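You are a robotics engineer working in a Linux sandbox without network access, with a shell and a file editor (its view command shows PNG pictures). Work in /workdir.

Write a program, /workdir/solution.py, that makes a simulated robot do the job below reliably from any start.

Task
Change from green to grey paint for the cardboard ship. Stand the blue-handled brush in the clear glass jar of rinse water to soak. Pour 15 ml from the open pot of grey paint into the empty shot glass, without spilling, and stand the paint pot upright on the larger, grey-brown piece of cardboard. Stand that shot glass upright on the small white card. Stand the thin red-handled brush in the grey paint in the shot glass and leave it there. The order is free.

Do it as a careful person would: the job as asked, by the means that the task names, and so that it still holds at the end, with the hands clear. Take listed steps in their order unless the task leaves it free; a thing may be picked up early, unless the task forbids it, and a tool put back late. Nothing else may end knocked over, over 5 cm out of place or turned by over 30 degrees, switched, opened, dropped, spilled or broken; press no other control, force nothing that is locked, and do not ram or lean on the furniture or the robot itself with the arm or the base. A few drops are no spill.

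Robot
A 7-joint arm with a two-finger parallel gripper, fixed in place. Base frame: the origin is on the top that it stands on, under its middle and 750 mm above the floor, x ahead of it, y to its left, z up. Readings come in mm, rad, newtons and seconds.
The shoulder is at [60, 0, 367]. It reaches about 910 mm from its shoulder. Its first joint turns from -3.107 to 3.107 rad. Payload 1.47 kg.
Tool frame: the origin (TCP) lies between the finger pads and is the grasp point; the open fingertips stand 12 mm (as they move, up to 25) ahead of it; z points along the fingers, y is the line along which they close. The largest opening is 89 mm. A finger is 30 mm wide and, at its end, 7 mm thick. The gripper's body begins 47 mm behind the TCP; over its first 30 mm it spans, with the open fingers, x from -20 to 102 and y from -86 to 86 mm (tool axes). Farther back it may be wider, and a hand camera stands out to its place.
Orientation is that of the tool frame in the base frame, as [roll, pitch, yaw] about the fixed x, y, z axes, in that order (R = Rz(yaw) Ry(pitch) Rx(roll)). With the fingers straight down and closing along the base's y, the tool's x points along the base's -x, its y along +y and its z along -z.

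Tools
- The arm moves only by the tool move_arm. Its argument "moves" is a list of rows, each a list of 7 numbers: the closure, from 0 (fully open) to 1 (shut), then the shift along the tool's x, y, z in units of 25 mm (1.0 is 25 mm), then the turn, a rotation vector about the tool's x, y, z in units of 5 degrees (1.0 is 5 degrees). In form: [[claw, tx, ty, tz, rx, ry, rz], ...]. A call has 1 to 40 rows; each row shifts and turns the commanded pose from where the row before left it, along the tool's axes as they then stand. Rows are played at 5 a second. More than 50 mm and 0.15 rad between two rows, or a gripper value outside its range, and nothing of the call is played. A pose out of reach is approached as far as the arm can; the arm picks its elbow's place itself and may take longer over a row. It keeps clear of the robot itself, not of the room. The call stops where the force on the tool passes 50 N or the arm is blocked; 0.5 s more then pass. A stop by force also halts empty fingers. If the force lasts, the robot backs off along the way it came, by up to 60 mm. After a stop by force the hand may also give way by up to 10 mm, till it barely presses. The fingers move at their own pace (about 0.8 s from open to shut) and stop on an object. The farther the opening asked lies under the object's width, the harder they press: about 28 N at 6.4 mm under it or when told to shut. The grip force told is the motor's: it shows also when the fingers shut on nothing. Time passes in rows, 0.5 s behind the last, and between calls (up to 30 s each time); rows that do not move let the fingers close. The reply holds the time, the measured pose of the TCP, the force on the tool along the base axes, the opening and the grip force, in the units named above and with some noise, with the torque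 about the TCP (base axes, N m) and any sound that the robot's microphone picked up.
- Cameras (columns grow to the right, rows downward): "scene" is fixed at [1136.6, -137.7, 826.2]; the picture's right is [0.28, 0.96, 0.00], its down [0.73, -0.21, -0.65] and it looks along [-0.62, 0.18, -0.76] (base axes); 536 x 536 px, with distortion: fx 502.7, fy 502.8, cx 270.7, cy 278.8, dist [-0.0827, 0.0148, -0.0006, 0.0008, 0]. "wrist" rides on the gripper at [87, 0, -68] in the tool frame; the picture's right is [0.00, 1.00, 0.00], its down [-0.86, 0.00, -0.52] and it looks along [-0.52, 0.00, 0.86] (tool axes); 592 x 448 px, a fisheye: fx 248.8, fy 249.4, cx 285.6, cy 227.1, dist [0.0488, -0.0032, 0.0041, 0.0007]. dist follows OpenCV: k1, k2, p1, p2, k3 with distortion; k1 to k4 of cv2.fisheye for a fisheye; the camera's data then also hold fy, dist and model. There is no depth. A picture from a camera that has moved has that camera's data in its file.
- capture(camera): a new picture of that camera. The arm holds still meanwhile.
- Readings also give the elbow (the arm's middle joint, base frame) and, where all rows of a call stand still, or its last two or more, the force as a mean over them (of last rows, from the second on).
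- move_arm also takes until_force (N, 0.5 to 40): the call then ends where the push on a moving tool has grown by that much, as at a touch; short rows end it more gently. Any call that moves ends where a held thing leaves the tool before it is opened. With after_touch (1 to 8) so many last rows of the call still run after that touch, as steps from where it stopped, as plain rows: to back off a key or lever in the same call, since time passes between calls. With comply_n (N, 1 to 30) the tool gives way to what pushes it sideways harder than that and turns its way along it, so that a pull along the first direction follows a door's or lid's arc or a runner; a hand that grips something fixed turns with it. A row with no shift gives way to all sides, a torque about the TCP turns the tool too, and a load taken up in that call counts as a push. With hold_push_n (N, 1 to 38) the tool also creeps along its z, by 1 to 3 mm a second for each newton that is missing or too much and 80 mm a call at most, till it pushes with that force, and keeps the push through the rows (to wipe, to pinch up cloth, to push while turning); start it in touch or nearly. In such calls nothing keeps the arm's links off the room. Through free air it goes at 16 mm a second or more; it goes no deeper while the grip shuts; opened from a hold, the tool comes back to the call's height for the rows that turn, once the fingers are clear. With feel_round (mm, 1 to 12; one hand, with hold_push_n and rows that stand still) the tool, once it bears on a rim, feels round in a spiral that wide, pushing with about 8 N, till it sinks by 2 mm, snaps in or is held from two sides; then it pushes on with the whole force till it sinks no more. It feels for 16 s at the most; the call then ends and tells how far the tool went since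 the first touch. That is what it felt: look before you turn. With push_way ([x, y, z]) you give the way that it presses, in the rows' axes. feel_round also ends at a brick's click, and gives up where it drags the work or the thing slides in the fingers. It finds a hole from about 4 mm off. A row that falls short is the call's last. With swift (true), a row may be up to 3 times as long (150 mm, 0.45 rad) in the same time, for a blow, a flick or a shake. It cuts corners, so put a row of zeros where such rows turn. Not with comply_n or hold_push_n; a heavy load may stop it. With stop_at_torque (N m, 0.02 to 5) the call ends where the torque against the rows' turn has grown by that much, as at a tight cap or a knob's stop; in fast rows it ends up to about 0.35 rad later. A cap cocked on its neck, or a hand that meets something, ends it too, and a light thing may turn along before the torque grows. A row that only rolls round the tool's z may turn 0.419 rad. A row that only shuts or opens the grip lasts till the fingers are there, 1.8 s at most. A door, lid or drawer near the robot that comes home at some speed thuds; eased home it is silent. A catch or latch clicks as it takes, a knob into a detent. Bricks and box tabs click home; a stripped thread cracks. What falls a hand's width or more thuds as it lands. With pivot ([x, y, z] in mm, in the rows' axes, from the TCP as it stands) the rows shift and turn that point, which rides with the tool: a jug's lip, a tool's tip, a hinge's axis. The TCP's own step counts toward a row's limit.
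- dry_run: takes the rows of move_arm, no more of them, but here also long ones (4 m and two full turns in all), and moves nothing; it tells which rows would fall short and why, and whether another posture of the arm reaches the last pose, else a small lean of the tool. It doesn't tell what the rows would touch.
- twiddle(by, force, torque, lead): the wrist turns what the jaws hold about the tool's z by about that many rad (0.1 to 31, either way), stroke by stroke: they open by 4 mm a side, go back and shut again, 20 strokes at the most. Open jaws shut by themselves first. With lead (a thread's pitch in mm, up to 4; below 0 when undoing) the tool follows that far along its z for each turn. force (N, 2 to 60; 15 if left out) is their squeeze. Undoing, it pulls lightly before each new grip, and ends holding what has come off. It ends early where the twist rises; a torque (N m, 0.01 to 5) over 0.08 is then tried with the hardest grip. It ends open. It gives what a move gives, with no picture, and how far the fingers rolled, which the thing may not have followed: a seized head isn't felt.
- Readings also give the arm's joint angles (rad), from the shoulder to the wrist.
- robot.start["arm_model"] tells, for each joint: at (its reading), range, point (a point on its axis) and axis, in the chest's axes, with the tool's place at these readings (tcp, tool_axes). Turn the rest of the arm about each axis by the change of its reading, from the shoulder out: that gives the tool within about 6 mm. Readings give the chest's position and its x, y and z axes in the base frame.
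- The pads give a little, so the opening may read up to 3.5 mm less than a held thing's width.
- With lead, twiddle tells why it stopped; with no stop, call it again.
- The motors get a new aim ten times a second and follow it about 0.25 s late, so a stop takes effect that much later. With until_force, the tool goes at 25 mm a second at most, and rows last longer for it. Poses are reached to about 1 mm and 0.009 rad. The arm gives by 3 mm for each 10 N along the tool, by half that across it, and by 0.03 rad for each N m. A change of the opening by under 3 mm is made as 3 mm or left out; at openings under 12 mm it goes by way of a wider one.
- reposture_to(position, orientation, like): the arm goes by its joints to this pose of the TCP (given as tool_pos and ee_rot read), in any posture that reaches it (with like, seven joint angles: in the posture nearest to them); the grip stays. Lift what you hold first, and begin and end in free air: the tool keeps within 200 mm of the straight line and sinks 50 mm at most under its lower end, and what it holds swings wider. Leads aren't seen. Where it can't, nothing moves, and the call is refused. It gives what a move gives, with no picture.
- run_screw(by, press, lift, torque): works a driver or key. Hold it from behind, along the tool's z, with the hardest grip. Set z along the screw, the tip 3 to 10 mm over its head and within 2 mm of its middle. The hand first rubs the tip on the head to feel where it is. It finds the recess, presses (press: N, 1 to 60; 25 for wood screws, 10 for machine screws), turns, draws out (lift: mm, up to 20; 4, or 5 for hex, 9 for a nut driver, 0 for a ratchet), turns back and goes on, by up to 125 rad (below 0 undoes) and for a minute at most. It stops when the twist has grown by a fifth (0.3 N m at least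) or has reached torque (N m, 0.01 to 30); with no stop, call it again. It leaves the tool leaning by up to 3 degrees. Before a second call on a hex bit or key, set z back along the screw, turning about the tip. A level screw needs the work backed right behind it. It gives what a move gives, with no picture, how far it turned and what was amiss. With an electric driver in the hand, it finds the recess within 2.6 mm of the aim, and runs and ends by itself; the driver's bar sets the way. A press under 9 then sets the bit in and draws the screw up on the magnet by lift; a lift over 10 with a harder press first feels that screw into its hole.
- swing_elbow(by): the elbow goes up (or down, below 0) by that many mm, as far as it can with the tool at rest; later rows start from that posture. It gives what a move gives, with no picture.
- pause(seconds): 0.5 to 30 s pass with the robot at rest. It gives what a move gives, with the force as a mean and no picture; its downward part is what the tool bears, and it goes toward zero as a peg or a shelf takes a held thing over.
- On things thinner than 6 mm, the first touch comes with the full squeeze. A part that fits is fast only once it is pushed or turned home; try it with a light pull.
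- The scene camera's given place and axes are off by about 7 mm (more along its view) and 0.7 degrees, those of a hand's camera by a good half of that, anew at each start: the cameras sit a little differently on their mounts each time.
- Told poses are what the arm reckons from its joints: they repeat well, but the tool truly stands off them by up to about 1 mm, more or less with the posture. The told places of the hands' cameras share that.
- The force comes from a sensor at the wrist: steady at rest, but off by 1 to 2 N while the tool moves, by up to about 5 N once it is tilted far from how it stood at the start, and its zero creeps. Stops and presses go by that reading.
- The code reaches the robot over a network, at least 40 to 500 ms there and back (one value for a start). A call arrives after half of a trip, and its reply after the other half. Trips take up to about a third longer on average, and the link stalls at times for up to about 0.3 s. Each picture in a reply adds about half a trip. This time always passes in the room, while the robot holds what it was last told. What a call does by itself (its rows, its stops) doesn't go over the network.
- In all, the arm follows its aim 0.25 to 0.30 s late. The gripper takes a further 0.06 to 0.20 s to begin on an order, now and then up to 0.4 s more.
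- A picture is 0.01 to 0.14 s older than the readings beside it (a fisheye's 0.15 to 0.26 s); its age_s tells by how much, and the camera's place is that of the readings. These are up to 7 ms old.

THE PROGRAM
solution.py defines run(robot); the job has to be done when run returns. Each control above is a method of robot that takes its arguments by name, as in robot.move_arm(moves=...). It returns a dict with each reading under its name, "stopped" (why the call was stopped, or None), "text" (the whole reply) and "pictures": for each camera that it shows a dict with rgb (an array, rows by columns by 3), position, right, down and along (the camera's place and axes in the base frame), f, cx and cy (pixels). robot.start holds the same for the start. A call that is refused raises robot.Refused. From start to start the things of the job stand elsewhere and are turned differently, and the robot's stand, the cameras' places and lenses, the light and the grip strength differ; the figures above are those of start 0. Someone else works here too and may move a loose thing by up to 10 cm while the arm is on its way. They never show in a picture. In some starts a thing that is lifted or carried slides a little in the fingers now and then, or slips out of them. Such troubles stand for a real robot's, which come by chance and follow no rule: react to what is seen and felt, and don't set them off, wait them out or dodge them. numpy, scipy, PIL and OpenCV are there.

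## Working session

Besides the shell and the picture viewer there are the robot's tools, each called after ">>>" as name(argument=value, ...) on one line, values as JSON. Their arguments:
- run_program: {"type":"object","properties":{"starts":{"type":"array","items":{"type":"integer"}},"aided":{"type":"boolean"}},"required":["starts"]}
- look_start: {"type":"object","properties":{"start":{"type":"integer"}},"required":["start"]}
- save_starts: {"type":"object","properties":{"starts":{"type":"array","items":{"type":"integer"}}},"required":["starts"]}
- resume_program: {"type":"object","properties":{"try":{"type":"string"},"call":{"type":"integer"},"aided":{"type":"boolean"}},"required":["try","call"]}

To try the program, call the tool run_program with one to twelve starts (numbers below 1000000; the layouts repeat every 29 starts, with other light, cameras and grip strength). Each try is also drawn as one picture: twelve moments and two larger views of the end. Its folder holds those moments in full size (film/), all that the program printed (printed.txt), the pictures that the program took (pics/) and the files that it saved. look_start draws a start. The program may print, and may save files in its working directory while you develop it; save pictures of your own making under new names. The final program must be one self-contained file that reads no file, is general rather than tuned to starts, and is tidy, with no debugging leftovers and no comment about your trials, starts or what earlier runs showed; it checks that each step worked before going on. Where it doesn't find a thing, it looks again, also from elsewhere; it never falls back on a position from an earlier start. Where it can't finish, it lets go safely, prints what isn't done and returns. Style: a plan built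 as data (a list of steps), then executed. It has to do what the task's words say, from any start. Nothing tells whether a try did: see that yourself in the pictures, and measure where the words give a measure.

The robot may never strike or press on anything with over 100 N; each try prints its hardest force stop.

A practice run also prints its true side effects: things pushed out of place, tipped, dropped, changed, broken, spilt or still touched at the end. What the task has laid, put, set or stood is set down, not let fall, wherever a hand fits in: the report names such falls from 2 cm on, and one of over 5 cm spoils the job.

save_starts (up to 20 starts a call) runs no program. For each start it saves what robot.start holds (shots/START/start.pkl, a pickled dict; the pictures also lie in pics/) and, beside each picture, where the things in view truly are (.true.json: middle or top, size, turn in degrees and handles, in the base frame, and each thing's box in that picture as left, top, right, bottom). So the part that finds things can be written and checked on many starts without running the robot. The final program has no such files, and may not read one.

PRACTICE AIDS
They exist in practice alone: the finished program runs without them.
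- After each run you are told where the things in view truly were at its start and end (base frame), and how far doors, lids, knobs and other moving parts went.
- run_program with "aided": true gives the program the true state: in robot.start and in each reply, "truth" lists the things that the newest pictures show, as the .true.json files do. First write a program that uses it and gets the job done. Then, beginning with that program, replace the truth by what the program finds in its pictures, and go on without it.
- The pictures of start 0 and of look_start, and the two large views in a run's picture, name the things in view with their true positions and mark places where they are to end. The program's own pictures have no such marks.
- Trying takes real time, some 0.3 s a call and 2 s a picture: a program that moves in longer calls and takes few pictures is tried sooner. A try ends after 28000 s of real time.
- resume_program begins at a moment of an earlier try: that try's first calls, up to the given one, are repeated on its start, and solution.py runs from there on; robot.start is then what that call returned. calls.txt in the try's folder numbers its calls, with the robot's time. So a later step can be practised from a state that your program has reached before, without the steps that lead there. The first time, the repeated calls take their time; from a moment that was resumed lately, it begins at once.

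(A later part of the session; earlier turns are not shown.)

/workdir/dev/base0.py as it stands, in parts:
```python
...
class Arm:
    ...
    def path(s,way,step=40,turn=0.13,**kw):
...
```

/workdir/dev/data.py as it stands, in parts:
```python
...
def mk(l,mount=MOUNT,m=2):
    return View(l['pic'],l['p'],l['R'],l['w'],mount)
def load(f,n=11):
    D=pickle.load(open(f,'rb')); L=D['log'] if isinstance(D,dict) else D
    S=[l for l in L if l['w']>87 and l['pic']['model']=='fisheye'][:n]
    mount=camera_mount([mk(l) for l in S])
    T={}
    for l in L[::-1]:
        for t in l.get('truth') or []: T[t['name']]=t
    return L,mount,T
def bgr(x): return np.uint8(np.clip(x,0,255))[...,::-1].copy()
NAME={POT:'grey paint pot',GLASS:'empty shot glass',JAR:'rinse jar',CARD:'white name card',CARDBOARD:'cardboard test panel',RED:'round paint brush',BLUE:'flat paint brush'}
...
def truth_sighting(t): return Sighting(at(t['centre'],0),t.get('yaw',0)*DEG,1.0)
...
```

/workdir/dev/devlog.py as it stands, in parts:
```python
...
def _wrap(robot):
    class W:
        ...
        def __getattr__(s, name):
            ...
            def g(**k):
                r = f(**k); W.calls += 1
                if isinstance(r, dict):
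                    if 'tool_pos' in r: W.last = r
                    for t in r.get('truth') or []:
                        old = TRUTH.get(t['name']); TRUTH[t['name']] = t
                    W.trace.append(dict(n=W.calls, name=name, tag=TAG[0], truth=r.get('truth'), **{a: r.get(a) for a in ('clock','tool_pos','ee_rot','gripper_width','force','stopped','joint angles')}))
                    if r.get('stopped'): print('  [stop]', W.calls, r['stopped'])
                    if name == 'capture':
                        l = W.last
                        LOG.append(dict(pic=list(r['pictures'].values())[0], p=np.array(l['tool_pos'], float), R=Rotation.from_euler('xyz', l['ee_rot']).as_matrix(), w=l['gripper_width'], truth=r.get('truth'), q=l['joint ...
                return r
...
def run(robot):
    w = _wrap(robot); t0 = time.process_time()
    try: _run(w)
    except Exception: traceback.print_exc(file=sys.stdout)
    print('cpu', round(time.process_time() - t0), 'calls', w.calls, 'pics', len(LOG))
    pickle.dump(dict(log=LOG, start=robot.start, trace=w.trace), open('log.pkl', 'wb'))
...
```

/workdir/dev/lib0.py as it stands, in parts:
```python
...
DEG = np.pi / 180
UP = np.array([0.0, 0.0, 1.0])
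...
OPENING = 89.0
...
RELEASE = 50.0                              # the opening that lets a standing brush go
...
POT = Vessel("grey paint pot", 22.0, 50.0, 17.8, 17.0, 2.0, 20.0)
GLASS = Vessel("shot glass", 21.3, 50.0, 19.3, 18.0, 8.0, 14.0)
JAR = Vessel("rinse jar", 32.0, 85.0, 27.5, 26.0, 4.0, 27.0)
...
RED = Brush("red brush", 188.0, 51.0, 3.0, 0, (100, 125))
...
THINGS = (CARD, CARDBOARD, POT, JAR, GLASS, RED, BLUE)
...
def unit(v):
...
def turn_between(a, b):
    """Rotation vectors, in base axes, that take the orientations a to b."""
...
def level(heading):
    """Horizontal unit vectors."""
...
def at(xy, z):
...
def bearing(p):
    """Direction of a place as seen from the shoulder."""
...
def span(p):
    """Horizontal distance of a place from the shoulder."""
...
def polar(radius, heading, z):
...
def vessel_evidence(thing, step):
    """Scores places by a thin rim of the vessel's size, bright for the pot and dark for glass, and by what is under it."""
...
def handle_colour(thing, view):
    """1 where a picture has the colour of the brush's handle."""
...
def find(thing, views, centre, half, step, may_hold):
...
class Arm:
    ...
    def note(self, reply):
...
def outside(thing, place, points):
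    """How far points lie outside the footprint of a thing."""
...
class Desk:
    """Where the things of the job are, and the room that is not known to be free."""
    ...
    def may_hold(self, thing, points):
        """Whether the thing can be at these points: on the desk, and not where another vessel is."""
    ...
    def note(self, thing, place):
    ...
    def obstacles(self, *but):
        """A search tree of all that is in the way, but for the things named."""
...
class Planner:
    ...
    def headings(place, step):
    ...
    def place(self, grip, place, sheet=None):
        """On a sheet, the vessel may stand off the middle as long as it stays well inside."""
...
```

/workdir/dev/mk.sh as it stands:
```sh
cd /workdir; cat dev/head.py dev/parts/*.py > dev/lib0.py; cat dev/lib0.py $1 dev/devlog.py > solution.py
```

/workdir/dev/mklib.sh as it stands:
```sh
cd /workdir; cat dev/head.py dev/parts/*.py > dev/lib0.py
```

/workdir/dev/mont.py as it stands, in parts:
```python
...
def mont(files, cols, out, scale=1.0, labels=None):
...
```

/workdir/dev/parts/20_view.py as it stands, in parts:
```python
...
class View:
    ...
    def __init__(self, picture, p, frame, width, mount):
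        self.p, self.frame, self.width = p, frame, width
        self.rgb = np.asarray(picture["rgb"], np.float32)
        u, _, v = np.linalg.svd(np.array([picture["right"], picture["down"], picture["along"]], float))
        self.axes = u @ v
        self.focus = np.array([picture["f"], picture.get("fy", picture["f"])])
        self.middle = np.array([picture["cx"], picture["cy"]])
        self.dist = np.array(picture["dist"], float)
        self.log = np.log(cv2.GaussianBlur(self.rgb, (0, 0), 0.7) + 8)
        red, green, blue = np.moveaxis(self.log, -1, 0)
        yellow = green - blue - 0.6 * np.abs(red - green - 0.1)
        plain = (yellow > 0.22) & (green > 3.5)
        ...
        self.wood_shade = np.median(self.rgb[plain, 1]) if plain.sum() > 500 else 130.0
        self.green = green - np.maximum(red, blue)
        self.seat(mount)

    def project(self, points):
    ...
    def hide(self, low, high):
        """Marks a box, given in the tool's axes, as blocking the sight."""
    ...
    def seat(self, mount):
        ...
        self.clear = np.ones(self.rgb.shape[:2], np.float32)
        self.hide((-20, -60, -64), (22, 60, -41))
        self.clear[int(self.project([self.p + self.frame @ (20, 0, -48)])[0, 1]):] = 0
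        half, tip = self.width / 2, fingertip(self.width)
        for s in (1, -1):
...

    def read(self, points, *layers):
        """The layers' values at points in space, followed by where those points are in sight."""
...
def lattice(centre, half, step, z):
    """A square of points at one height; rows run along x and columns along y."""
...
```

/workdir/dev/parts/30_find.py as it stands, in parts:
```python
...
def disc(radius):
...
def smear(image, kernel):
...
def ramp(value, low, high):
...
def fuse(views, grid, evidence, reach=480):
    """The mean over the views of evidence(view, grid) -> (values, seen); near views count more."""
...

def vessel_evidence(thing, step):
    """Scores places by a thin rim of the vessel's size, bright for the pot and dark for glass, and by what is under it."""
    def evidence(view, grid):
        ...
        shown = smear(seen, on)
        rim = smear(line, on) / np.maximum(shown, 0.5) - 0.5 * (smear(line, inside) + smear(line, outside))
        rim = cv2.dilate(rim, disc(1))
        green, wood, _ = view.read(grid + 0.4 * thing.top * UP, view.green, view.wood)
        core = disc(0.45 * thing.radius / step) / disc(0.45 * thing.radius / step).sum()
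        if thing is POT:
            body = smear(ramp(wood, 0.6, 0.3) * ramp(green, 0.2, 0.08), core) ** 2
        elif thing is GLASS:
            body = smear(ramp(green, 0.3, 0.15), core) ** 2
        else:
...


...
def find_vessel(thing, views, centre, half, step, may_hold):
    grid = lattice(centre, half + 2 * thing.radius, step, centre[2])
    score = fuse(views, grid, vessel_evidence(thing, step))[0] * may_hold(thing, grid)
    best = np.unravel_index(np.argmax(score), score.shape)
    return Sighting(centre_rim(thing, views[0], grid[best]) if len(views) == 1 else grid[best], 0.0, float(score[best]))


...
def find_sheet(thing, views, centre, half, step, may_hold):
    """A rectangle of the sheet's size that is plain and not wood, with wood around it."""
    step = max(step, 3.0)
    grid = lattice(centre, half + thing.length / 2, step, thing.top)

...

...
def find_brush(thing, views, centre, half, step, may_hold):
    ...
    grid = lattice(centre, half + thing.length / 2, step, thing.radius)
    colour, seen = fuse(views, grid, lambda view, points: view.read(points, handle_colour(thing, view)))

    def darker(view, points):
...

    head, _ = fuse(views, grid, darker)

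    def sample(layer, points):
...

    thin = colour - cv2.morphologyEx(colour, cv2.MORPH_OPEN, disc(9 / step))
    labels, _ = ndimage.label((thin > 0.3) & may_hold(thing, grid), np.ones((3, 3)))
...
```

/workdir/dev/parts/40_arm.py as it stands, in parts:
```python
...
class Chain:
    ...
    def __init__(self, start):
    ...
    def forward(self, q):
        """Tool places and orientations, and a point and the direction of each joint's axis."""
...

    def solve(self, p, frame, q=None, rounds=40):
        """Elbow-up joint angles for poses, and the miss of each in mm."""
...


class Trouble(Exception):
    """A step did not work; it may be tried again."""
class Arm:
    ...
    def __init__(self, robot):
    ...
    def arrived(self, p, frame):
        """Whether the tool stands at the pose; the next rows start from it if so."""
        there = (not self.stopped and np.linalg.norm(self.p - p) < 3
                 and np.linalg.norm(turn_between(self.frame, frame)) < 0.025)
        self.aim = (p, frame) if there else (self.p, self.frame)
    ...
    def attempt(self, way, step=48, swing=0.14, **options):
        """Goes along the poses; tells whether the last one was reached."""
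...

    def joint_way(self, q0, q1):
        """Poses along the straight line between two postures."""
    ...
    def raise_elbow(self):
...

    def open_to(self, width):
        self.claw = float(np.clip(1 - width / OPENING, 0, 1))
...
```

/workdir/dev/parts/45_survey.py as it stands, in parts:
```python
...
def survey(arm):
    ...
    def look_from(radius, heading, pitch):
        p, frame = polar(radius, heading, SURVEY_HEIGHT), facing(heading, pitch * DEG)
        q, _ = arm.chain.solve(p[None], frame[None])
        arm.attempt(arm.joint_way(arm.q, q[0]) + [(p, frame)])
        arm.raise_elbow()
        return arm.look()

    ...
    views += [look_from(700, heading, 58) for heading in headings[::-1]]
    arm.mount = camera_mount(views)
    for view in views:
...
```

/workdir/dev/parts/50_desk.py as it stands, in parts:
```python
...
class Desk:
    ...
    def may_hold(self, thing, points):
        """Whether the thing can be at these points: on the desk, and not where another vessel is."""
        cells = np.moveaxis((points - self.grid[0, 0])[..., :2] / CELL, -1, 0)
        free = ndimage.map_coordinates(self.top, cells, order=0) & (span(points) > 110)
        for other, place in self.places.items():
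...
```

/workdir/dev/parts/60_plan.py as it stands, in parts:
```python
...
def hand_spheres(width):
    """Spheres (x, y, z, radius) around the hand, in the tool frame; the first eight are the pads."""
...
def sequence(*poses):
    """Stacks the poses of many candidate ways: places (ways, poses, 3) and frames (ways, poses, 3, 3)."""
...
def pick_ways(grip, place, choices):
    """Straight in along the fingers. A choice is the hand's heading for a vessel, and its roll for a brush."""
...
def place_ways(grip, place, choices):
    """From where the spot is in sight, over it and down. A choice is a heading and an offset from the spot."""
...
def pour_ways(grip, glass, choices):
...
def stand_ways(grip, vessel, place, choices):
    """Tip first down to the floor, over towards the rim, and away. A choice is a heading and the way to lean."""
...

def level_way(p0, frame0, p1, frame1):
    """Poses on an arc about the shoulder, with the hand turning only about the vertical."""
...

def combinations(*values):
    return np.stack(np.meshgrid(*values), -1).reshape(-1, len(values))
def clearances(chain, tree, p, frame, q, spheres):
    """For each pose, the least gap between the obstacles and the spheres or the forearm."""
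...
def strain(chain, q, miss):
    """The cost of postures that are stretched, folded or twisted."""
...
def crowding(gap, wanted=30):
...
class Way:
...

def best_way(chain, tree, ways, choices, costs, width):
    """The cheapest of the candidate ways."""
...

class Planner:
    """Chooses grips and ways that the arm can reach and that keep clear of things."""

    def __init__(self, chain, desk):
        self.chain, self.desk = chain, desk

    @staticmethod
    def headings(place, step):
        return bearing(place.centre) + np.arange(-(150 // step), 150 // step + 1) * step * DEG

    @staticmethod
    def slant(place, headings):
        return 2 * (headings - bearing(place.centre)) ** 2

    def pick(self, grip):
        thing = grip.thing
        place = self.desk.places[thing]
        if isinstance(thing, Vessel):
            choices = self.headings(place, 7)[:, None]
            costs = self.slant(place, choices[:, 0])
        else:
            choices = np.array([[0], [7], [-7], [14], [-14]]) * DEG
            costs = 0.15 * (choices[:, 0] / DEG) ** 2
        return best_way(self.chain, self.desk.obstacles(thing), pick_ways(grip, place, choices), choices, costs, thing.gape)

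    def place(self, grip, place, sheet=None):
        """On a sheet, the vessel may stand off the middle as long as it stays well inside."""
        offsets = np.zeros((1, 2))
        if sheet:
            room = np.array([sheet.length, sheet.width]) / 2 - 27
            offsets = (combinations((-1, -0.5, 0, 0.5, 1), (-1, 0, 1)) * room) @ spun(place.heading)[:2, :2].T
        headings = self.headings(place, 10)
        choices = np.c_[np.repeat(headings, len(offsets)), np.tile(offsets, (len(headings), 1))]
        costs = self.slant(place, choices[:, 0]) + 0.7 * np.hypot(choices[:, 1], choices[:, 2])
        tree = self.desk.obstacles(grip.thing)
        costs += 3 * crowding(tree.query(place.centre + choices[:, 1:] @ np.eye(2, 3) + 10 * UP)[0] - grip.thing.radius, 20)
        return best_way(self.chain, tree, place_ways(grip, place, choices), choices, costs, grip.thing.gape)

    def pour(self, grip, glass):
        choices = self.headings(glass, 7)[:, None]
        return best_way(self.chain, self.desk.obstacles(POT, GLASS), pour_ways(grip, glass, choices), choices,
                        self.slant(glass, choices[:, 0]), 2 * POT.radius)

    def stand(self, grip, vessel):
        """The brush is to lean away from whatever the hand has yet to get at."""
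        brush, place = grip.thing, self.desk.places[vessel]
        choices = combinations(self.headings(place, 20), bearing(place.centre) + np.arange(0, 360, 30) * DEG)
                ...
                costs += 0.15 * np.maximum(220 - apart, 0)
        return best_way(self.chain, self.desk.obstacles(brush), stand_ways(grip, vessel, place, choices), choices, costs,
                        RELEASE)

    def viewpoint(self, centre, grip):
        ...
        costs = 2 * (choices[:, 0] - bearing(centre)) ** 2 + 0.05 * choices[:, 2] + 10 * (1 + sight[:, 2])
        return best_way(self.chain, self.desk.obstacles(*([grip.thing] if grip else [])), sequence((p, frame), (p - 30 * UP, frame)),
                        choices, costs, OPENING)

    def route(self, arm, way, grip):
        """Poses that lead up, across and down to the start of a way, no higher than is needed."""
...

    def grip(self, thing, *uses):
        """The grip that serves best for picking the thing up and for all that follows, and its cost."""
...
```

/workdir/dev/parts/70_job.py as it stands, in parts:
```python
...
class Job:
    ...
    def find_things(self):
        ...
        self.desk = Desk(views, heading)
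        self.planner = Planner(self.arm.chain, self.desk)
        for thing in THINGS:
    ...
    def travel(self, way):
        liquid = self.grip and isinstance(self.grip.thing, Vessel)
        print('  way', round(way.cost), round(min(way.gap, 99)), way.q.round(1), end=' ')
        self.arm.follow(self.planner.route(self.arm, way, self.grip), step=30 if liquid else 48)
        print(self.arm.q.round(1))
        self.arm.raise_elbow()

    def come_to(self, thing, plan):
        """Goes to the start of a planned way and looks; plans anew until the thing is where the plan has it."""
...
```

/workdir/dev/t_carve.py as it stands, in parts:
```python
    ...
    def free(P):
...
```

View /workdir/view/a.png

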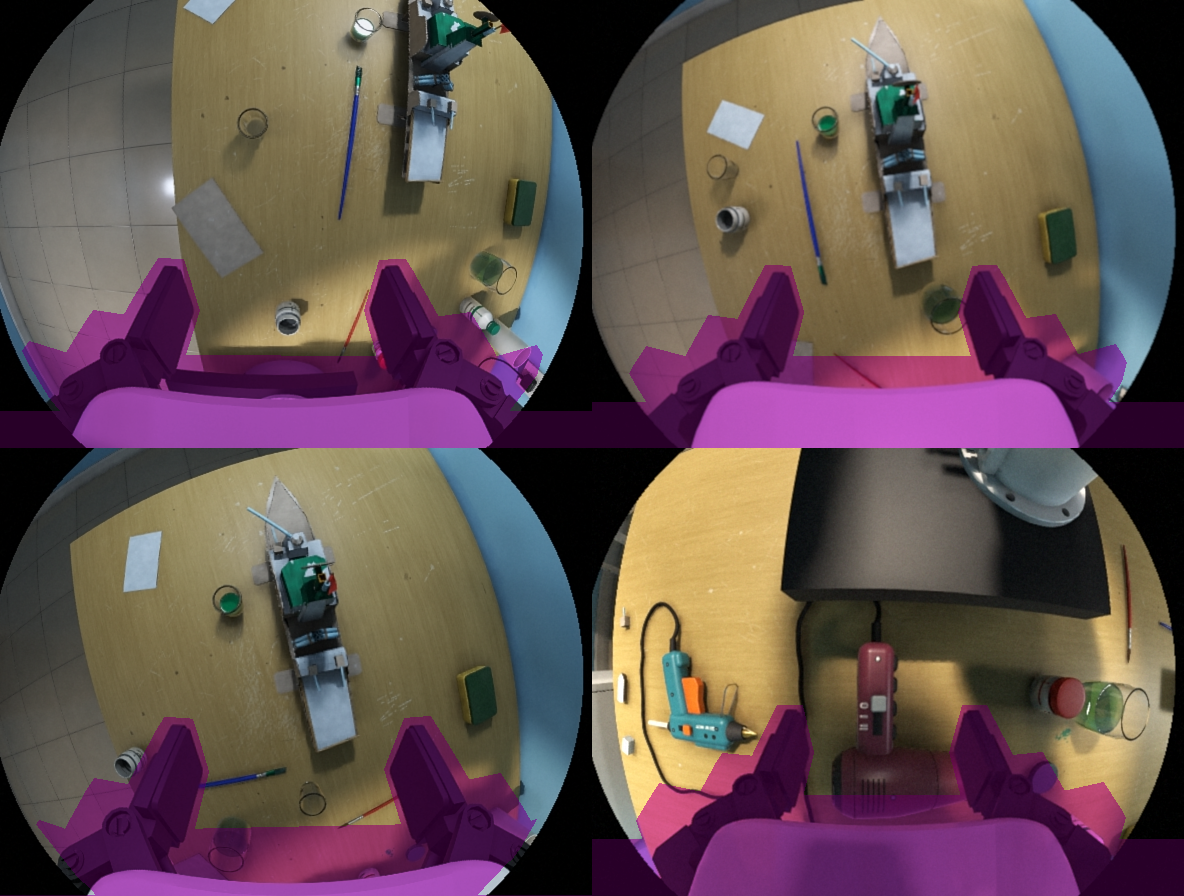

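```bash
cd /workdir/dev; python3 - <<'E'
s=open('parts/20_view.py').read()
s=s.replace("""        self.hide((-20, -60, -64), (22, 60, -41))
        self.clear[int(self.project([self.p + self.frame @ (20, 0, -48)])[0, 1]):] = 0
""","""        self.clear[int(self.project([self.p + self.frame @ (22, 0, -40.5)])[0, 1]):] = 0
""")
open('parts/20_view.py','w').write(s)
s=open('parts/50_desk.py').read()
s=s.replace("& (span(points) > 110)","& (points @ unit(at(self.centre, 0)) > 90)")
s=s.replace("on the desk, and not where another vessel is.","on the desk before the robot, and not where another vessel is.")
open('parts/50_desk.py','w').write(s)
s=open('parts/30_find.py').read()
s=s.replace("    step = max(step, 3.0)\n","    step = 2.25 * step\n")
open('parts/30_find.py','w').write(s)
E
sh mklib.sh; export OMP_NUM_THREADS=1; time timeout 550 python3 t_find.py
```

```text
start0   white 0.71/0.15   2  | cardb 0.77/0.08   1  | grey  0.46/0.19   1  | rinse 0.74/0.29   1  | shot  0.75/0.44   2  | red b 0.92/0.00   1  | blue  0.83/0.00   2  |
start1   white 0.52/0.10   4  | cardb 0.78/0.14   3  | grey  0.44/0.15   2  | rinse 0.61/0.10   3  | shot  0.70/0.23   3  | red b 0.68/0.00   2  | blue  0.71/0.00   2  |
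start2   white 0.56/0.28   5  | cardb 0.57/0.15   6  | grey  0.49/0.25   4  | rinse 0.64/0.09   4  | shot  0.67/0.52   2  | red b 0.84/0.00   3  | blue  0.74/0.00   2  |
start3   white 0.63/0.40   5  | cardb 0.49/0.14   6  | grey  0.49/0.14   1  | rinse 0.57/0.10   2  | shot  0.74/0.44   2  | red b 0.77/0.00   3  | blue  0.80/0.00   2  |
start4   white 0.72/0.16   1  | cardb 0.72/0.08   3  | grey  0.48/0.13   2  | rinse 0.56/0.11   2  | shot  0.68/0.34   0  | red b 0.87/0.00   1  | blue  0.72/0.00   1  |
start5   white 0.72/0.13   1  | cardb 0.71/0.14   3  | grey  0.45/0.26   2  | rinse 0.49/0.10   3  | shot  0.61/0.41   3  | red b 0.74/0.00   4  | blue  0.67/0.00   1  |
start6   white 0.72/0.17   2  | cardb 0.75/0.15   3  | grey  0.49/0.18   2  | rinse 0.72/0.07   3  | shot  0.78/0.40   2  | red b 0.68/0.00   5  | blue  0.83/0.00   3  |
start7   white 0.65/0.12   5  | cardb 0.71/0.14   5  | grey  0.53/0.17   4  | rinse 0.70/0.10   4  | shot  0.73/0.54   6  | red b 0.61/0.00   7  | blue  0.65/0.00   4  |
start8   white 0.69/0.11   5  | cardb 0.65/0.09   6  | grey  0.20/0.19   7  | rinse 0.70/0.31   3  | shot  0.76/0.43   4  | red b 0.00/0.00 288!!| blue  0.51/0.00   5  |
start9   white 0.66/0.22   2  | cardb 0.52/0.09   2  | grey  0.54/0.20   3  | rinse 0.82/0.25   1  | shot  0.75/0.43   1  | red b 0.88/0.00   0  | blue  0.81/0.00   2  |
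start10  white 0.59/0.13   2  | cardb 0.80/0.13   3  | grey  0.59/0.17   3  | rinse 0.57/0.20   3  | shot  0.78/0.41   5  | red b 0.75/0.32   1  | blue  0.83/0.00   5  |
start11  white 0.68/0.19   2  | cardb 0.55/0.10   5  | grey  0.42/0.19   3  | rinse 0.60/0.11   4  | shot  0.69/0.37   2  | red b 0.78/0.20   4  | blue  0.80/0.00   4  |
start12  white 0.56/0.13   4  | cardb 0.73/0.08   4  | grey  0.49/0.17   3  | rinse 0.74/0.19   2  | shot  0.65/0.35   2  | red b 0.74/0.42   4  | blue  0.76/0.00   2  |
start13  white 0.74/0.10   4  | cardb 0.81/0.09   4  | grey  0.56/0.24   3  | rinse 0.81/0.22   2  | shot  0.80/0.36   2  | red b 0.87/0.00   0  | blue  0.87/0.00   4  |
start14  white 0.70/0.13   3  | cardb 0.74/0.14   6  | grey  0.44/0.16   2  | rinse 0.59/0.18   4  | shot  0.68/0.22   2  | red b 0.56/0.00   7  | blue  0.77/0.00   4  |
start15  white 0.72/0.16   1  | cardb 0.64/0.14   3  | grey  0.49/0.18   1  | rinse 0.54/0.12   0  | shot  0.72/0.51   1  | red b 0.73/0.00   3  | blue  0.79/0.00   2  |
start18  white 0.72/0.12   4  | cardb 0.73/0.10   6  | grey  0.44/0.20   4  | rinse 0.68/0.08   6  | shot  0.75/0.28   4  | red b 0.61/0.00   4  | blue  0.70/0.00   6  |
start20  white 0.57/0.18   1  | cardb 0.73/0.09   3  | grey  0.51/0.17   3  | rinse 0.62/0.31   3  | shot  0.78/0.32   2  | red b 0.84/0.00   2  | blue  0.84/0.00   3  |
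real	9m10.017s
user	0m0.628s
sys	0m0.102s
```

```bash
cd /workdir/dev; cat > t9.py <<'E'
from data import *
L,mount,T=load('../runs/009_start8/log.pkl'); V=[mk(l,mount) for l in L[:11]]
c=at(T[NAME[POT]]['centre'],0); g=lattice(c,60,2,0)
for v in V:
    e,s=vessel_evidence(POT,2)(v,g); c2=at(T[NAME[RED]]['centre'],3)+30*level(-13*DEG); h,s2=v.read(lattice(c2,6,1,3),handle_colour(RED,v))
    print(round(np.linalg.norm(v.place[:2]-c[:2])),e[27:34,27:34].max().round(2),s[30,30],h.max().round(2),s2.mean().round(1),end=' | ')
ims=[]
for f in ('009_start7','009_start2','009_start15'):
  L,mount,T=load(f'../runs/{f}/log.pkl'); V=[mk(l,mount) for l in L[:11]]
  b=np.mean([bearing(v.p) for v in V[5:]]); d=Desk(V,b)
  for th in THINGS[:5]: d.note(th,truth_sighting(T[NAME[th]]))
  s=find(GLASS,V,polar(430,b,0),520,2.0,lambda th,P:d.may_hold(th,P)&(outside(th,d.places[th],P)>15)); c=s.centre; print(s)
  for v in sorted(V,key=lambda v:np.linalg.norm(v.place[:2]-c[:2]))[:5]:
    g=lattice(c,50,.5,50); ims.append(bgr(v.read(g,v.rgb)[0]))
mont(ims,5,'../view/a.png')
E
python3 t9.py
```

```text
412 0.36 True 1.0 1.0 | 307 0.39 True 1.0 1.0 | 262 0.27 True 1.0 1.0 | 321 0.26 True 0.33 0.1 | 428 0.04 True 0.0 0.0 | 411 0.0 False 0.0 0.0 | 411 0.0 False 0.0 0.0 | 462 0.0 False 0.0 0.0 | 611 0.0 False 0.0 0.0 | 564 0.0 False 0.0 0.0 | 564 0.0 False 0.0 0.0 | Sighting(centre=array([323.31,  16.7 ,   0.  ]), heading=0.0, score=0.5363809466362)
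Sighting(centre=array([319.66,  17.55,   0.  ]), heading=0.0, score=0.5240042209625244)
Sighting(centre=array([317.13,  14.74,   0.  ]), heading=0.0, score=0.5084121823310852)
```

View /workdir/view/a.png

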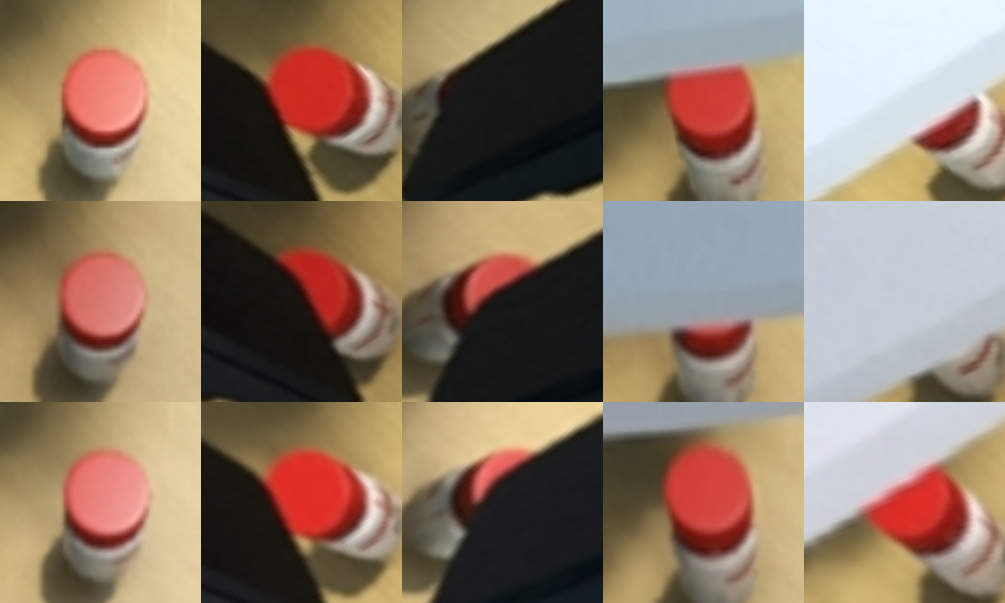

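```bash
cd /workdir/dev; python3 - <<'E'
s=open('parts/20_view.py').read()
s=s.replace("""        self.green = green - np.maximum(red, blue)
""","""        self.green, self.red = green - np.maximum(red, blue), red - np.maximum(green, blue)
""")
open('parts/20_view.py','w').write(s)
s=open('parts/30_find.py').read()
s=s.replace("def vessel_evidence(thing, step):","def vessel_evidence(thing, step, slack):")
s=s.replace("rim = cv2.dilate(rim, disc(1))","rim = cv2.dilate(rim, disc(slack / step))")
s=s.replace("green, wood, _ = view.read(grid + 0.4 * thing.top * UP, view.green, view.wood)","green, red, wood, _ = view.read(grid + 0.4 * thing.top * UP, view.green, view.red, view.wood)")
s=s.replace("""            body = smear(ramp(wood, 0.6, 0.3) * ramp(green, 0.2, 0.08), core) ** 2""","""            body = smear(ramp(wood, 0.6, 0.3) * ramp(green, 0.2, 0.08) * ramp(red, 0.5, 0.3), core) ** 2""")
s=s.replace("""            body = smear(ramp(green, 0.3, 0.15), core) ** 2""","""            capped = view.read(grid + thing.top * UP, view.red)[0]
            body = smear(ramp(green, 0.3, 0.15) * ramp(capped, 0.5, 0.35), core) ** 2""")
s=s.replace("""    score = fuse(views, grid, vessel_evidence(thing, step))[0] * may_hold(thing, grid)
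""","""    score = fuse(views, grid, vessel_evidence(thing, step, 4 if len(views) > 1 else 1))[0] * may_hold(thing, grid)
    score = cv2.GaussianBlur(score, (0, 0), 0.7)
""")
s=s.replace("""    colour, seen = fuse(views, grid, lambda view, points: view.read(points, handle_colour(thing, view)))
""","""
    def coloured(view, points):
        tint, sight = view.read(points, handle_colour(thing, view))
        return cv2.dilate(tint, disc(1)) if len(views) > 1 else tint, sight
""")
s=s.replace("    head, _ = fuse(views, grid, darker)\n","    (colour, seen), (head, _) = fuse(views, grid, coloured), fuse(views, grid, darker)\n")
s=s.replace("cv2.MORPH_OPEN, disc(9 / step))","cv2.MORPH_OPEN, disc(10 / step))")
open('parts/30_find.py','w').write(s)
s=open('parts/45_survey.py').read()
s=s.replace("""    arm.mount =""","""    views += [look_from(300, headings.mean() + side * heading * DEG, 86) for heading in (-22, 28)]
    arm.mount =""")
open('parts/45_survey.py','w').write(s)
E
sh mk.sh; sed -i 's/\[:11\]/[:13]/; s/V\[5:\]/V[5:11]/' t_find.py; sed -i 's/def load(f,n=11)/def load(f,n=11)/' data.py; timeout 550 python3 t_find.py ../runs/009_start{8,7,14,2}/log.pkl
```

```text
start14  white 0.70/0.13   3  | cardb 0.74/0.14   6  | grey  0.47/0.15   4  | rinse 0.60/0.19   3  | shot  0.68/0.22   4  | red b 0.69/0.00   5  | blue  0.86/0.00   3  |
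start2   white 0.56/0.28   5  | cardb 0.57/0.15   6  | grey  0.50/0.17   4  | rinse 0.64/0.10   2  | shot  0.67/0.25   2  | red b 0.89/0.00   3  | blue  0.81/0.00   2  |
start7   white 0.65/0.12   5  | cardb 0.71/0.14   5  | grey  0.54/0.14   4  | rinse 0.73/0.11   3  | shot  0.73/0.25   5  | red b 0.76/0.00   6  | blue  0.81/0.00   5  |
start8   white 0.69/0.11   5  | cardb 0.65/0.09   6  | grey  0.25/0.18   7  | rinse 0.72/0.30   3  | shot  0.76/0.43   7  | red b 0.35/0.00   6  | blue  0.78/0.00   6  |
```

>>> run_program(starts=[4], aided=true)

```text
start 4: the program ran to its end; ended at 210 s after 87 calls; force stops 0; side effects: spare glass is still touched; picture: runs/012_start4/film.png
truly, at the start (base frame, mm): flat paint brush middle [537.0, -110.0, 4.0], turned -7.0 degrees; rinse jar middle [212.0, -225.0, 43.0], turned -94.0 degrees; grey paint pot middle [598.0, 95.0, 25.0], turned 167.0 degrees; empty shot glass middle [554.0, 19.0, 25.0], turned -28.0 degrees; cardboard test panel middle [472.0, 109.0, 1.0], turned 172.0 degrees; white name card middle [881.0, 90.0, 1.0], turned 148.0 degrees; round paint brush middle [313.0, -73.0, 3.0], turned -94.0 degrees; red flag middle [662.0, -234.0, 188.0], turned 174.0 degrees; cardboard ship middle [684.0, -235.0, 93.0], turned 174.0 degrees; gun turret middle [768.0, -233.0, 99.0], turned to 45.0 degrees (shut 0.0, open 70.0); shot glass of paint middle [724.0, -129.0, 25.0], turned 180.0 degrees; red paint pot cap middle [135.0, -210.0, 48.0], turned 180.0 degrees
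truly, at the end (base frame, mm): flat paint brush middle [537.0, -110.0, 4.0], turned -7.0 degrees; rinse jar middle [212.0, -225.0, 43.0], turned -94.0 degrees; empty shot glass middle [833.0, 84.0, 129.0], turned -80.0 degrees; cardboard test panel middle [472.0, 109.0, 1.0], turned 172.0 degrees; white name card middle [881.0, 90.0, 1.0], turned 148.0 degrees; round paint brush middle [313.0, -73.0, 3.0], turned -94.0 degrees; shot glass of paint middle [724.0, -129.0, 25.0], turned 180.0 degrees; gun turret middle [768.0, -233.0, 99.0], turned to 45.0 degrees (shut 0.0, open 70.0); red flag middle [662.0, -234.0, 188.0], turned 174.0 degrees; cardboard ship middle [684.0, -235.0, 93.0], turned 174.0 degrees
truly, parts that move: gun turret turns from 0 (shut) to 70 (open) degrees: 45 at the start, 45 to 45 on the way, 45 at the end; dryer switch slides from 0 (shut) to 22 (open) mm: -0 at the start, -0 to -0 on the way, -0 at the end
find the things on the desk
have the shot glass where it can be poured into
pour 15 ml of grey paint into the shot glass
  way 5 30 [ 0.6  0.8 -0.   1.5 -0.7  1.3  2.4] [ 0.4  0.9  0.3  1.5 -0.9  1.4  2.5]
  spot grey paint pot 0.42 2.1 err [ 0.8 -1.5]
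  grip 43.3 [-1.1  0.4 -0.3] inhand [-0.6  0.5 -1.1] tilt 0 vs 0
  lifted 43.3 inhand [ 0.3 -0.  -1.4] tilt 0 vs 0
  way 2 85 [-0.4  0.4  0.   2.3  1.3  0.8 -2.5] [-1.8  1.4  1.2  2.4 -1.1  0.6 -0.9]
  spot shot glass 0.88 2.4 err [ 0.3 -0. ]
  poured 55 inhand [-0.6 -0.4 -0.1] tilt 36 vs 35
  poured 65 inhand [ 0.4 -0.4 -0.8] tilt 36 vs 35
  poured 75 inhand [ 0.1 -0.2 -0.9] tilt 35 vs 35
stand the paint pot on the cardboard
  way 5 67 [ 0.8  0.4 -0.   2.2 -0.8  1.1  2.5] [ 0.5  0.9  0.5  1.7  2.1 -1.4 -0.4]
  spot cardboard 0.66 2.6 err [ 1.4 -0.4]
  before down inhand [ 0.1  0.6 -0.5] tilt 0 vs 0
  [stop] 71 stopped in row 9: the force on the tool changed by as much as was asked; the commanded pose now lies on the row's line, as far along as the tool got
  touch True [-0.7  0.1 -0.7]
  spot grey paint pot 0.51 0.3 err [ 0.7 -0.8]
stand the shot glass on the white card
  way 2 45 [-0.4  0.4  0.   2.3  1.3  0.8 -2.5] [-1.2  0.6  0.8  2.4  0.9  0.5 -2.4]
  spot shot glass 0.74 0.5 err [ 0.8 -0.1]
  grip 42.2 [-1.1 -0.5 -0.1] inhand [ 0.5 -0.   0.4] tilt 0 vs 0
  lifted 42.2 inhand [ 0.2 -0.2  0.8] tilt 0 vs 0
  way 0 87 [ 0.1  0.8  0.   1.7 -0.  -0.2 -0. ] [ 0.   0.9  0.3  1.3  2.  -0.3 -2.2]
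  spot white card 0.73 2.5 err [ 2.5 -1. ]
Traceback (most recent call last):
  File "solution.py", line 1221, in run
    try: _run(w)
         ~~~~^^^
  File "solution.py", line 1193, in run
    step(job, *arguments)
    ~~~~^^^^^^^^^^^^^^^^^
  File "solution.py", line 1126, in stand_on
    self.set_down(None, sheet)
    ~~~~~~~~~~~~~^^^^^^^^^^^^^
  File "solution.py", line 1115, in set_down
    arm.follow(poses[1:-1] + [(p + 10 * UP, frame)], step=20)
    ~~~~~~~~~~^^^^^^^^^^^^^^^^^^^^^^^^^^^^^^^^^^^^^^^^^^^^^^^
  File "solution.py", line 504, in follow
    raise Trouble(f"the arm stopped short ({self.stopped or 'out of reach'})")
<run_path>.Trouble: the arm stopped short (out of reach)
cpu 53 calls 87 pics 25
```

```bash
cd /workdir/dev; python3 - <<'E'
s=open('parts/40_arm.py').read()
a=s.index("    def solve(self"); b=s.index("class Trouble")
s=s[:a]+'''    @staticmethod
    def seed(p, frame, bend):
        """Elbow-up postures to start solving from, with the wrist bent one way or the other."""
        q = np.tile([0.0, 0.5, 0.0, 1.7, 0.0, 0.0, 0.0], (len(p), 1))
        q[:, 0], q[:, 5] = bearing(p - 247 * frame[:, :, 2]), 0.8 * bend
        side = np.cross(UP, level(q[:, 0]))
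        q[:, 6] = np.arctan2(-np.sum(side * frame[:, :, 0], 1), -np.sum(side * frame[:, :, 1], 1))
        return q

    def settle(self, q, error, rounds, ease, before_round=None):
        """Damped least squares within the joints' ranges. error(p, frame) is a shift and a turn, nan where free."""
        low, high = self.limits.T + [[0.08], [-0.08]]
        change = np.zeros_like(q)
        for _ in range(rounds):
            q = before_round(q) if before_round else q
            p, frame, points, axes = self.forward(q)
            miss = error(p, frame) / (300, 300, 300, 1, 1, 1)
            jacobian = np.concatenate([np.cross(axes, p[:, None] - points) / 300, axes], 2) * ~np.isnan(miss[:, None])
            miss = np.nan_to_num(miss)
            weighted = jacobian * (ease * np.clip(np.where(change > 0, high - q, q - low) / 0.1, 1e-3, 1))[..., None]
            gram = np.swapaxes(jacobian, 1, 2) @ weighted + 2e-4 * np.eye(6)
            change = (weighted @ np.linalg.solve(gram, miss[..., None]))[..., 0]
            change *= np.minimum(1, 0.35 / (np.abs(change).max(1, keepdims=True) + 1e-9))
            q = np.clip(q + change, low, high)
        return q, 300 * np.linalg.norm(miss, axis=1)

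    def solve(self, p, frame, q, rounds=30):
        """Postures near q for the poses, and the miss of each in mm."""
        return self.settle(q, lambda now, now_frame: np.hstack([p - now, turn_between(now_frame, frame)]), rounds,
                           np.array([1, 1, 0.03, 1, 1, 1, 1]))

    def bands(self, first, last, upright, count=17):
        """Short ways from postures to postures that hold the height, and keep an axis of the tool upright if one is given."""
        heights = np.linspace(self.forward(first)[0][:, 2], self.forward(last)[0][:, 2], count, axis=1).ravel()

        def tighten(q):
            q = q.reshape(len(first), count, 7)
            q[:, 0], q[:, -1] = first, last
            q[:, 1:-1] = (q[:, :-2] + q[:, 1:-1] + q[:, 2:]) / 3
            return q.reshape(-1, 7)

        def error(p, frame):
            miss = np.full((len(p), 6), np.nan)
            miss[:, 2] = heights - p[:, 2]
            if upright is not None:
                miss[:, 3:5] = np.cross(frame @ upright, UP)[:, :2]
            return miss

        q = np.linspace(first, last, count, axis=1).reshape(-1, 7)
        return self.settle(q, error, 40, np.array([1, 1, 0.1, 1, 1, 1, 1]), tighten)[0].reshape(len(first), count, 7)

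    def corners(self, path):
        """As few of a path's postures as give nearly the same path when joined by straight lines."""
        run_ = np.r_[0, np.cumsum(np.linalg.norm(np.diff(path, axis=0), axis=1) + 1e-6)]
        p, frames, _, _ = self.forward(path)
        short_p, short_frames, _, _ = self.forward(path[0] + (run_ / run_[-1])[:, None] * (path[-1] - path[0]))
        off = np.maximum(np.linalg.norm(p - short_p, axis=1) / 20, np.linalg.norm(turn_between(frames, short_frames), axis=1) / 0.12)
        if len(path) > 2 and (off.max() > 1 or np.linalg.norm(p[-1] - p[0]) > 400):
            k = np.argmax(off) if off.max() > 1 else len(path) // 2
            return self.corners(path[:k + 1]) + self.corners(path[k:])
        return [path[-1]]


'''+s[b:]
a=s.index("    def joint_way"); b=s.index("    def open_to")
s=s[:a]+'''    def swing_to(self, q, pose=None):
        """Goes by the joints to a posture; by way of rows where the arm will not."""
        p, frame = pose or [value[0] for value in self.chain.forward(q[None])[:2]]
        try:
            self.note(self.robot.reposture_to(position=p.tolist(), like=q.tolist(),
                                              orientation=Rotation.from_matrix(frame).as_euler("xyz").tolist()))
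        except self.robot.Refused as why:
            print('  refused', why)
            between = self.chain.forward(np.linspace(self.q, q, 3 + int(np.abs(q - self.q).max() / 0.1))[1:-1])
            self.attempt([*zip(*between[:2]), (p, frame)], step=30)
        return self.arrived(p, frame)

    def travel(self, path, pose):
        """Follows a path of postures, which ends in the pose."""
        for q in self.chain.corners(path)[:-1]:
            self.swing_to(q)
            if self.stopped:
                raise Trouble(f"the arm was stopped ({self.stopped})")
        if not self.swing_to(path[-1], pose) and not self.attempt([pose]):
            raise Trouble(f"the arm stopped short ({self.stopped or 'out of reach'})")

'''+s[b:]
s=s.replace("np.linalg.norm(turn_between(self.frame, frame)) < 0.025","np.linalg.norm(turn_between(self.frame, frame)) < 0.025")
open('parts/40_arm.py','w').write(s)

s=open('parts/45_survey.py').read()
s=s.replace("""        q, _ = arm.chain.solve(p[None], frame[None])
        arm.attempt(arm.joint_way(arm.q, q[0]) + [(p, frame)])
        arm.raise_elbow()
""","""        q, _ = arm.chain.solve(p[None], frame[None], arm.chain.seed(p[None], frame[None], 1))
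        arm.travel(arm.chain.bands(arm.q[None], q, None)[0], (p, frame))
""")
open('parts/45_survey.py','w').write(s)

s=open('parts/60_plan.py').read()
a=s.index("def level_way"); b=s.index("def combinations")
s=s[:a]+s[b:]
a=s.index("def best_way"); b=s.index("class Planner")
s=s[:a]+s[b:]
s=s.replace('''    def __init__(self, chain, desk):
        self.chain, self.desk = chain, desk
''','''    def __init__(self, arm, desk):
        self.arm, self.chain, self.desk = arm, arm.chain, desk

    def best(self, ways, choices, costs, tree, width):
        """The cheapest of the candidate ways, each tried with the wrist bent either way."""
        places, frames, choices, costs = (np.concatenate([value, value]) for value in (*ways, choices, costs))
        q = self.chain.seed(places[:, 0], frames[:, 0], np.repeat((1, -1), len(costs) // 2))
        spheres, postures, worst, gap = hand_spheres(width), [], 0, np.inf
        for p, frame in zip(np.swapaxes(places, 0, 1), np.swapaxes(frames, 0, 1)):
            q, miss = self.chain.solve(p, frame, q, 14 if postures else 30)
            worst = np.maximum(worst, strain(self.chain, q, miss))
            gap = np.minimum(gap, clearances(self.chain, tree, p, frame, q, spheres))
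            postures.append(q)
        swing = np.abs(np.diff(postures, axis=0)).max((0, 2))
        total = (costs + worst + crowding(gap) + 20 * np.maximum(swing - 0.7, 0)
                 + 0.7 * np.abs(postures[0] - self.arm.q)[:, 4:].sum(1))
        k = np.argmin(total)
        return Way(total[k], gap[k], choices[k:k + 1], (places[k, 0], frames[k, 0]), postures[0][k])
''')
s=s.replace("best_way(self.chain, self.desk.obstacles(thing), pick_ways(grip, place, choices), choices, costs, thing.gape)","self.best(pick_ways(grip, place, choices), choices, costs, self.desk.obstacles(thing), thing.gape)")
s=s.replace("best_way(self.chain, tree, place_ways(grip, place, choices), choices, costs, grip.thing.gape)","self.best(place_ways(grip, place, choices), choices, costs, tree, grip.thing.gape)")
s=s.replace("""best_way(self.chain, self.desk.obstacles(POT, GLASS), pour_ways(grip, glass, choices), choices,
                        self.slant(glass, choices[:, 0]), 2 * POT.radius)""","""self.best(pour_ways(grip, glass, choices), choices, self.slant(glass, choices[:, 0]),
                         self.desk.obstacles(POT, GLASS), 2 * POT.radius)""")
s=s.replace("""best_way(self.chain, self.desk.obstacles(brush), stand_ways(grip, vessel, place, choices), choices, costs,
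                        RELEASE)""","""self.best(stand_ways(grip, vessel, place, choices), choices, costs, self.desk.obstacles(brush), RELEASE)""")
s=s.replace("""best_way(self.chain, self.desk.obstacles(*([grip.thing] if grip else [])), sequence((p, frame), (p - 30 * UP, frame)),
                        choices, costs, OPENING)""","""self.best(sequence((p, frame), (p - 30 * UP, frame)), choices, costs,
                         self.desk.obstacles(*([grip.thing] if grip else [])), OPENING)""")
a=s.index("    def route("); b=s.index("    def grip(self")
s=s[:a]+'''    def route(self, way, grip):
        """Postures that lead up, across and down to the start of a way, no higher than is needed."""
        arm, chain = self.arm, self.chain
        spheres = np.vstack([hand_spheres(arm.width)] + ([grip.spheres()] if grip else []))
        tree = self.desk.obstacles(*([grip.thing] if grip else []))
        upright = grip.axes[:, 2] if grip and isinstance(grip.thing, Vessel) else None
        heights = np.arange(100, 501, 40)
        poses = np.array([arm.p, way.start[0]]), np.array([arm.frame, way.start[1]])
        ladder = [np.array([arm.q, way.q])]
        for height in heights:
            raised = np.c_[poses[0][:, :2], np.maximum(poses[0][:, 2], height)]
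            ladder.append(chain.solve(raised, poses[1], ladder[-1], 8)[0])
        ups, downs = np.swapaxes(ladder, 0, 1)
        best, least = None, np.inf
        for k, band in enumerate(chain.bands(ups[1:], downs[1:], upright)):
            q = np.linspace(band[:-1], band[1:], 3, endpoint=False).reshape(-1, 7)
            p, frames, _, _ = chain.forward(q)
            lowest = (p[:, None, 2] + frames[:, 2] @ spheres[:, :3].T - spheres[:, 3]).min()
            tilt = 0 if upright is None else np.arccos(min(1, (frames @ upright)[:, 2].min())) / DEG
            cost = (crowding(clearances(chain, tree, p, frames, q, spheres).min() - 15, 40) + 0.03 * heights[k]
                    + 0.5 * max(JAR.top + 10 - lowest, 0) + 0.2 * tilt ** 2 + 200 * max(q[:, 3].max() - 2.85, 0))
            if cost < least:
                best, least, info = np.vstack([ups[:k + 1], band, downs[k::-1]]), cost, (heights[k], round(cost), round(tilt))
        print('route', *info, end=' ')
        return best

'''+s[b:]
open('parts/60_plan.py','w').write(s)

s=open('parts/70_job.py').read()
s=s.replace("Planner(self.arm.chain, self.desk)","Planner(self.arm, self.desk)")
a=s.index("        liquid = self.grip"); b=s.index("    def come_to")
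s=s[:a]+'''        print('  way', round(way.cost), round(min(way.gap, 99)), way.q.round(1), end=' ')
        self.arm.travel(self.planner.route(way, self.grip), way.start)
        print(np.abs(self.arm.q - way.q).max().round(2))

'''+s[b:]
open('parts/70_job.py','w').write(s)
s=open('devlog.py').read()
s=s.replace("if r.get('stopped'): print('  [stop]', W.calls, r['stopped'])","if r.get('stopped') and 'as was asked' not in r['stopped']: print('  [stop]', W.calls, r['stopped'])")
s=s.replace("except Exception: traceback.print_exc(file=sys.stdout)","except Exception as e: print('EXC', repr(e), [f'{f.name}:{f.lineno}' for f in traceback.extract_tb(e.__traceback__)[2:]])")
open('devlog.py','w').write(s)
E
sh mk.sh
```

```text
(no output)
```

>>> run_program(starts=[4], aided=true)

```text
start 4: the program ran to its end; ended at 299 s after 153 calls; force stops 0; side effects: none; picture: runs/013_start4/film.png
truly, at the start (base frame, mm): flat paint brush middle [537.0, -110.0, 4.0], turned -7.0 degrees; rinse jar middle [212.0, -225.0, 43.0], turned -94.0 degrees; grey paint pot middle [598.0, 95.0, 25.0], turned 167.0 degrees; empty shot glass middle [554.0, 19.0, 25.0], turned -28.0 degrees; cardboard test panel middle [472.0, 109.0, 1.0], turned 172.0 degrees; white name card middle [881.0, 90.0, 1.0], turned 148.0 degrees; round paint brush middle [313.0, -73.0, 3.0], turned -94.0 degrees; red flag middle [662.0, -234.0, 188.0], turned 174.0 degrees; cardboard ship middle [684.0, -235.0, 93.0], turned 174.0 degrees; gun turret middle [768.0, -233.0, 99.0], turned to 45.0 degrees (shut 0.0, open 70.0); shot glass of paint middle [724.0, -129.0, 25.0], turned 180.0 degrees; red paint pot cap middle [135.0, -210.0, 48.0], turned 180.0 degrees
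truly, at the end (base frame, mm): flat paint brush middle [211.0, -262.0, 112.0], turned 88.0 degrees; rinse jar middle [212.0, -225.0, 43.0], turned -94.0 degrees; empty shot glass middle [882.0, 89.0, 26.0], turned -66.0 degrees; cardboard test panel middle [472.0, 109.0, 1.0], turned 172.0 degrees; white name card middle [881.0, 90.0, 1.0], turned 148.0 degrees; round paint brush middle [924.0, 92.0, 88.0], turned -174.0 degrees; shot glass of paint middle [724.0, -129.0, 25.0], turned 180.0 degrees; gun turret middle [768.0, -233.0, 99.0], turned to 45.0 degrees (shut 0.0, open 70.0); red flag middle [662.0, -234.0, 188.0], turned 174.0 degrees; cardboard ship middle [684.0, -235.0, 93.0], turned 174.0 degrees
truly, parts that move: gun turret turns from 0 (shut) to 70 (open) degrees: 45 at the start, 45 to 45 on the way, 45 at the end; dryer switch slides from 0 (shut) to 22 (open) mm: -0 at the start, -0 to -0 on the way, -0 at the end
lt 0 vs 0
  lifted 43.3 inhand [-0.2  0.3 -0.7] tilt 0 vs 0
  way 4 45 [ 0.5  0.5 -0.   2.1 -1.   1.   2.5] route 140 4 0 0.01
  spot shot glass 0.89 0.3 err [ 0.6 -0.5]
  poured 55 inhand [-0.5  0.3 -1. ] tilt 35 vs 35
  poured 65 inhand [-0.7  0.2 -0.5] tilt 35 vs 35
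  poured 75 inhand [-0.2 -0.2 -0.7] tilt 35 vs 35
stand the paint pot on the cardboard
  way 6 67 [ 0.8  0.3 -0.   2.4 -1.   1.   2.5] route 180 5 0 0.04
  spot cardboard 0.62 2.6 err [ 1.4 -0.4]
  before down inhand [-0.2  0.7 -1. ] tilt 1 vs 0
  touch True [-0.1  0.5 -1.2]
  spot grey paint pot 0.54 0.6 err [ 0.8 -0.6]
stand the shot glass on the white card
  way 4 32 [-0.7  0.7  0.   2.3 -1.6 -0.8  0.2] route 140 4 0 0.01
  spot shot glass 0.77 0.7 err [0.2 0.1]
  grip 42.2 [0.  0.1 0.5] inhand [-0.5  0.   0.2] tilt 0 vs 0
  lifted 42.2 inhand [-0.1  0.3 -0.1] tilt 0 vs 0
  way 1 87 [ 0.1  0.8  0.   1.7 -0.  -0.2  0. ] route 180 5 0 0.2
  spot white card 0.74 2.5 err [ 2.5 -1. ]
  before down inhand [-1.  -0.2  0.2] tilt 0 vs 0
  touch True [-0.5 -0.2 -0.1]
  spot shot glass 0.75 0.8 err [ 0.3 -0.1]
stand the blue brush in the rinse jar
  way 1 29 [-0.2  0.3  0.   2.3  0.   0.6 -0.1] route 100 3 0 0.01
  spot blue brush 0.95 1.2 err [-1.1 -0.2]
  touch True [ 0.   0.1 -0.9] 31.4
  grip 6.7 [ 0.1 -0.   0.9] inhand [ 0.9 -0.4  0.9] tilt 0 vs 0
  lifted 6.7 inhand [ 1.2 -0.4  1.1] tilt 0 vs 0
  way 24 89 [-0.1  0.3 -0.   2.4 -0.5  1.1  2.8] route 180 5 0 0.05
  spot rinse jar 0.09 16.1 err [16.5 -5.6]
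  way 21 94 [ 0.1  0.3 -0.   2.3 -0.5  1.1  2.7] route 180 5 0 0.01
  spot rinse jar 0.28 0.7 err [ 0.4 -2.3]
  way 21 38 [-0.5  0.3 -0.   2.3 -0.5  1.1  2.7] route 180 5 0 0.03
  spot rinse jar 0.32 1.1 err [ 1.9 -2.3]
  way 7 34 [-0.2  0.2 -0.   2.5 -0.9  1.7 -0.5] route 300 10 0 0.04
  hover inhand [ 0.9 -0.3  1.4] tilt 82 vs 78
  touch True [-0.1 -0.8  0.2] inhand [ 0.8 -0.3  1.1] tilt 82 vs 78
stand the red brush in the shot glass
  way 10 63 [ 0.2 -0.2 -0.   2.9 -0.6  0.7 -0.8] route 220 7 0 0.02
  spot red brush 0.94 3.4 err [0.2 3.3]
  touch True [ 0.6  0.  -1.2] 32.6
  grip 4.8 [-0.5  0.1  1.4] inhand [-2.7 -0.3  2.6] tilt 1 vs 0
  lifted 4.8 inhand [-2.9  0.2  2.4] tilt 1 vs 0
  way 14 99 [ 0.1  0.8  0.   1.6 -0.   0.3  0. ] route 260 8 0 0.01
  spot shot glass 0.7 0.7 err [ 1.  -0.3]
  way 0 58 [ 0.1  1.1  0.   1.3 -0.  -0.2 -0. ] route 260 8 0 0.0
  hover inhand [-3.2  0.   2.7] tilt 78 vs 78
  touch True [0.5 0.  3.2] inhand [-3.2  0.5  2.7] tilt 78 vs 78
cpu 120 calls 153 pics 40
```

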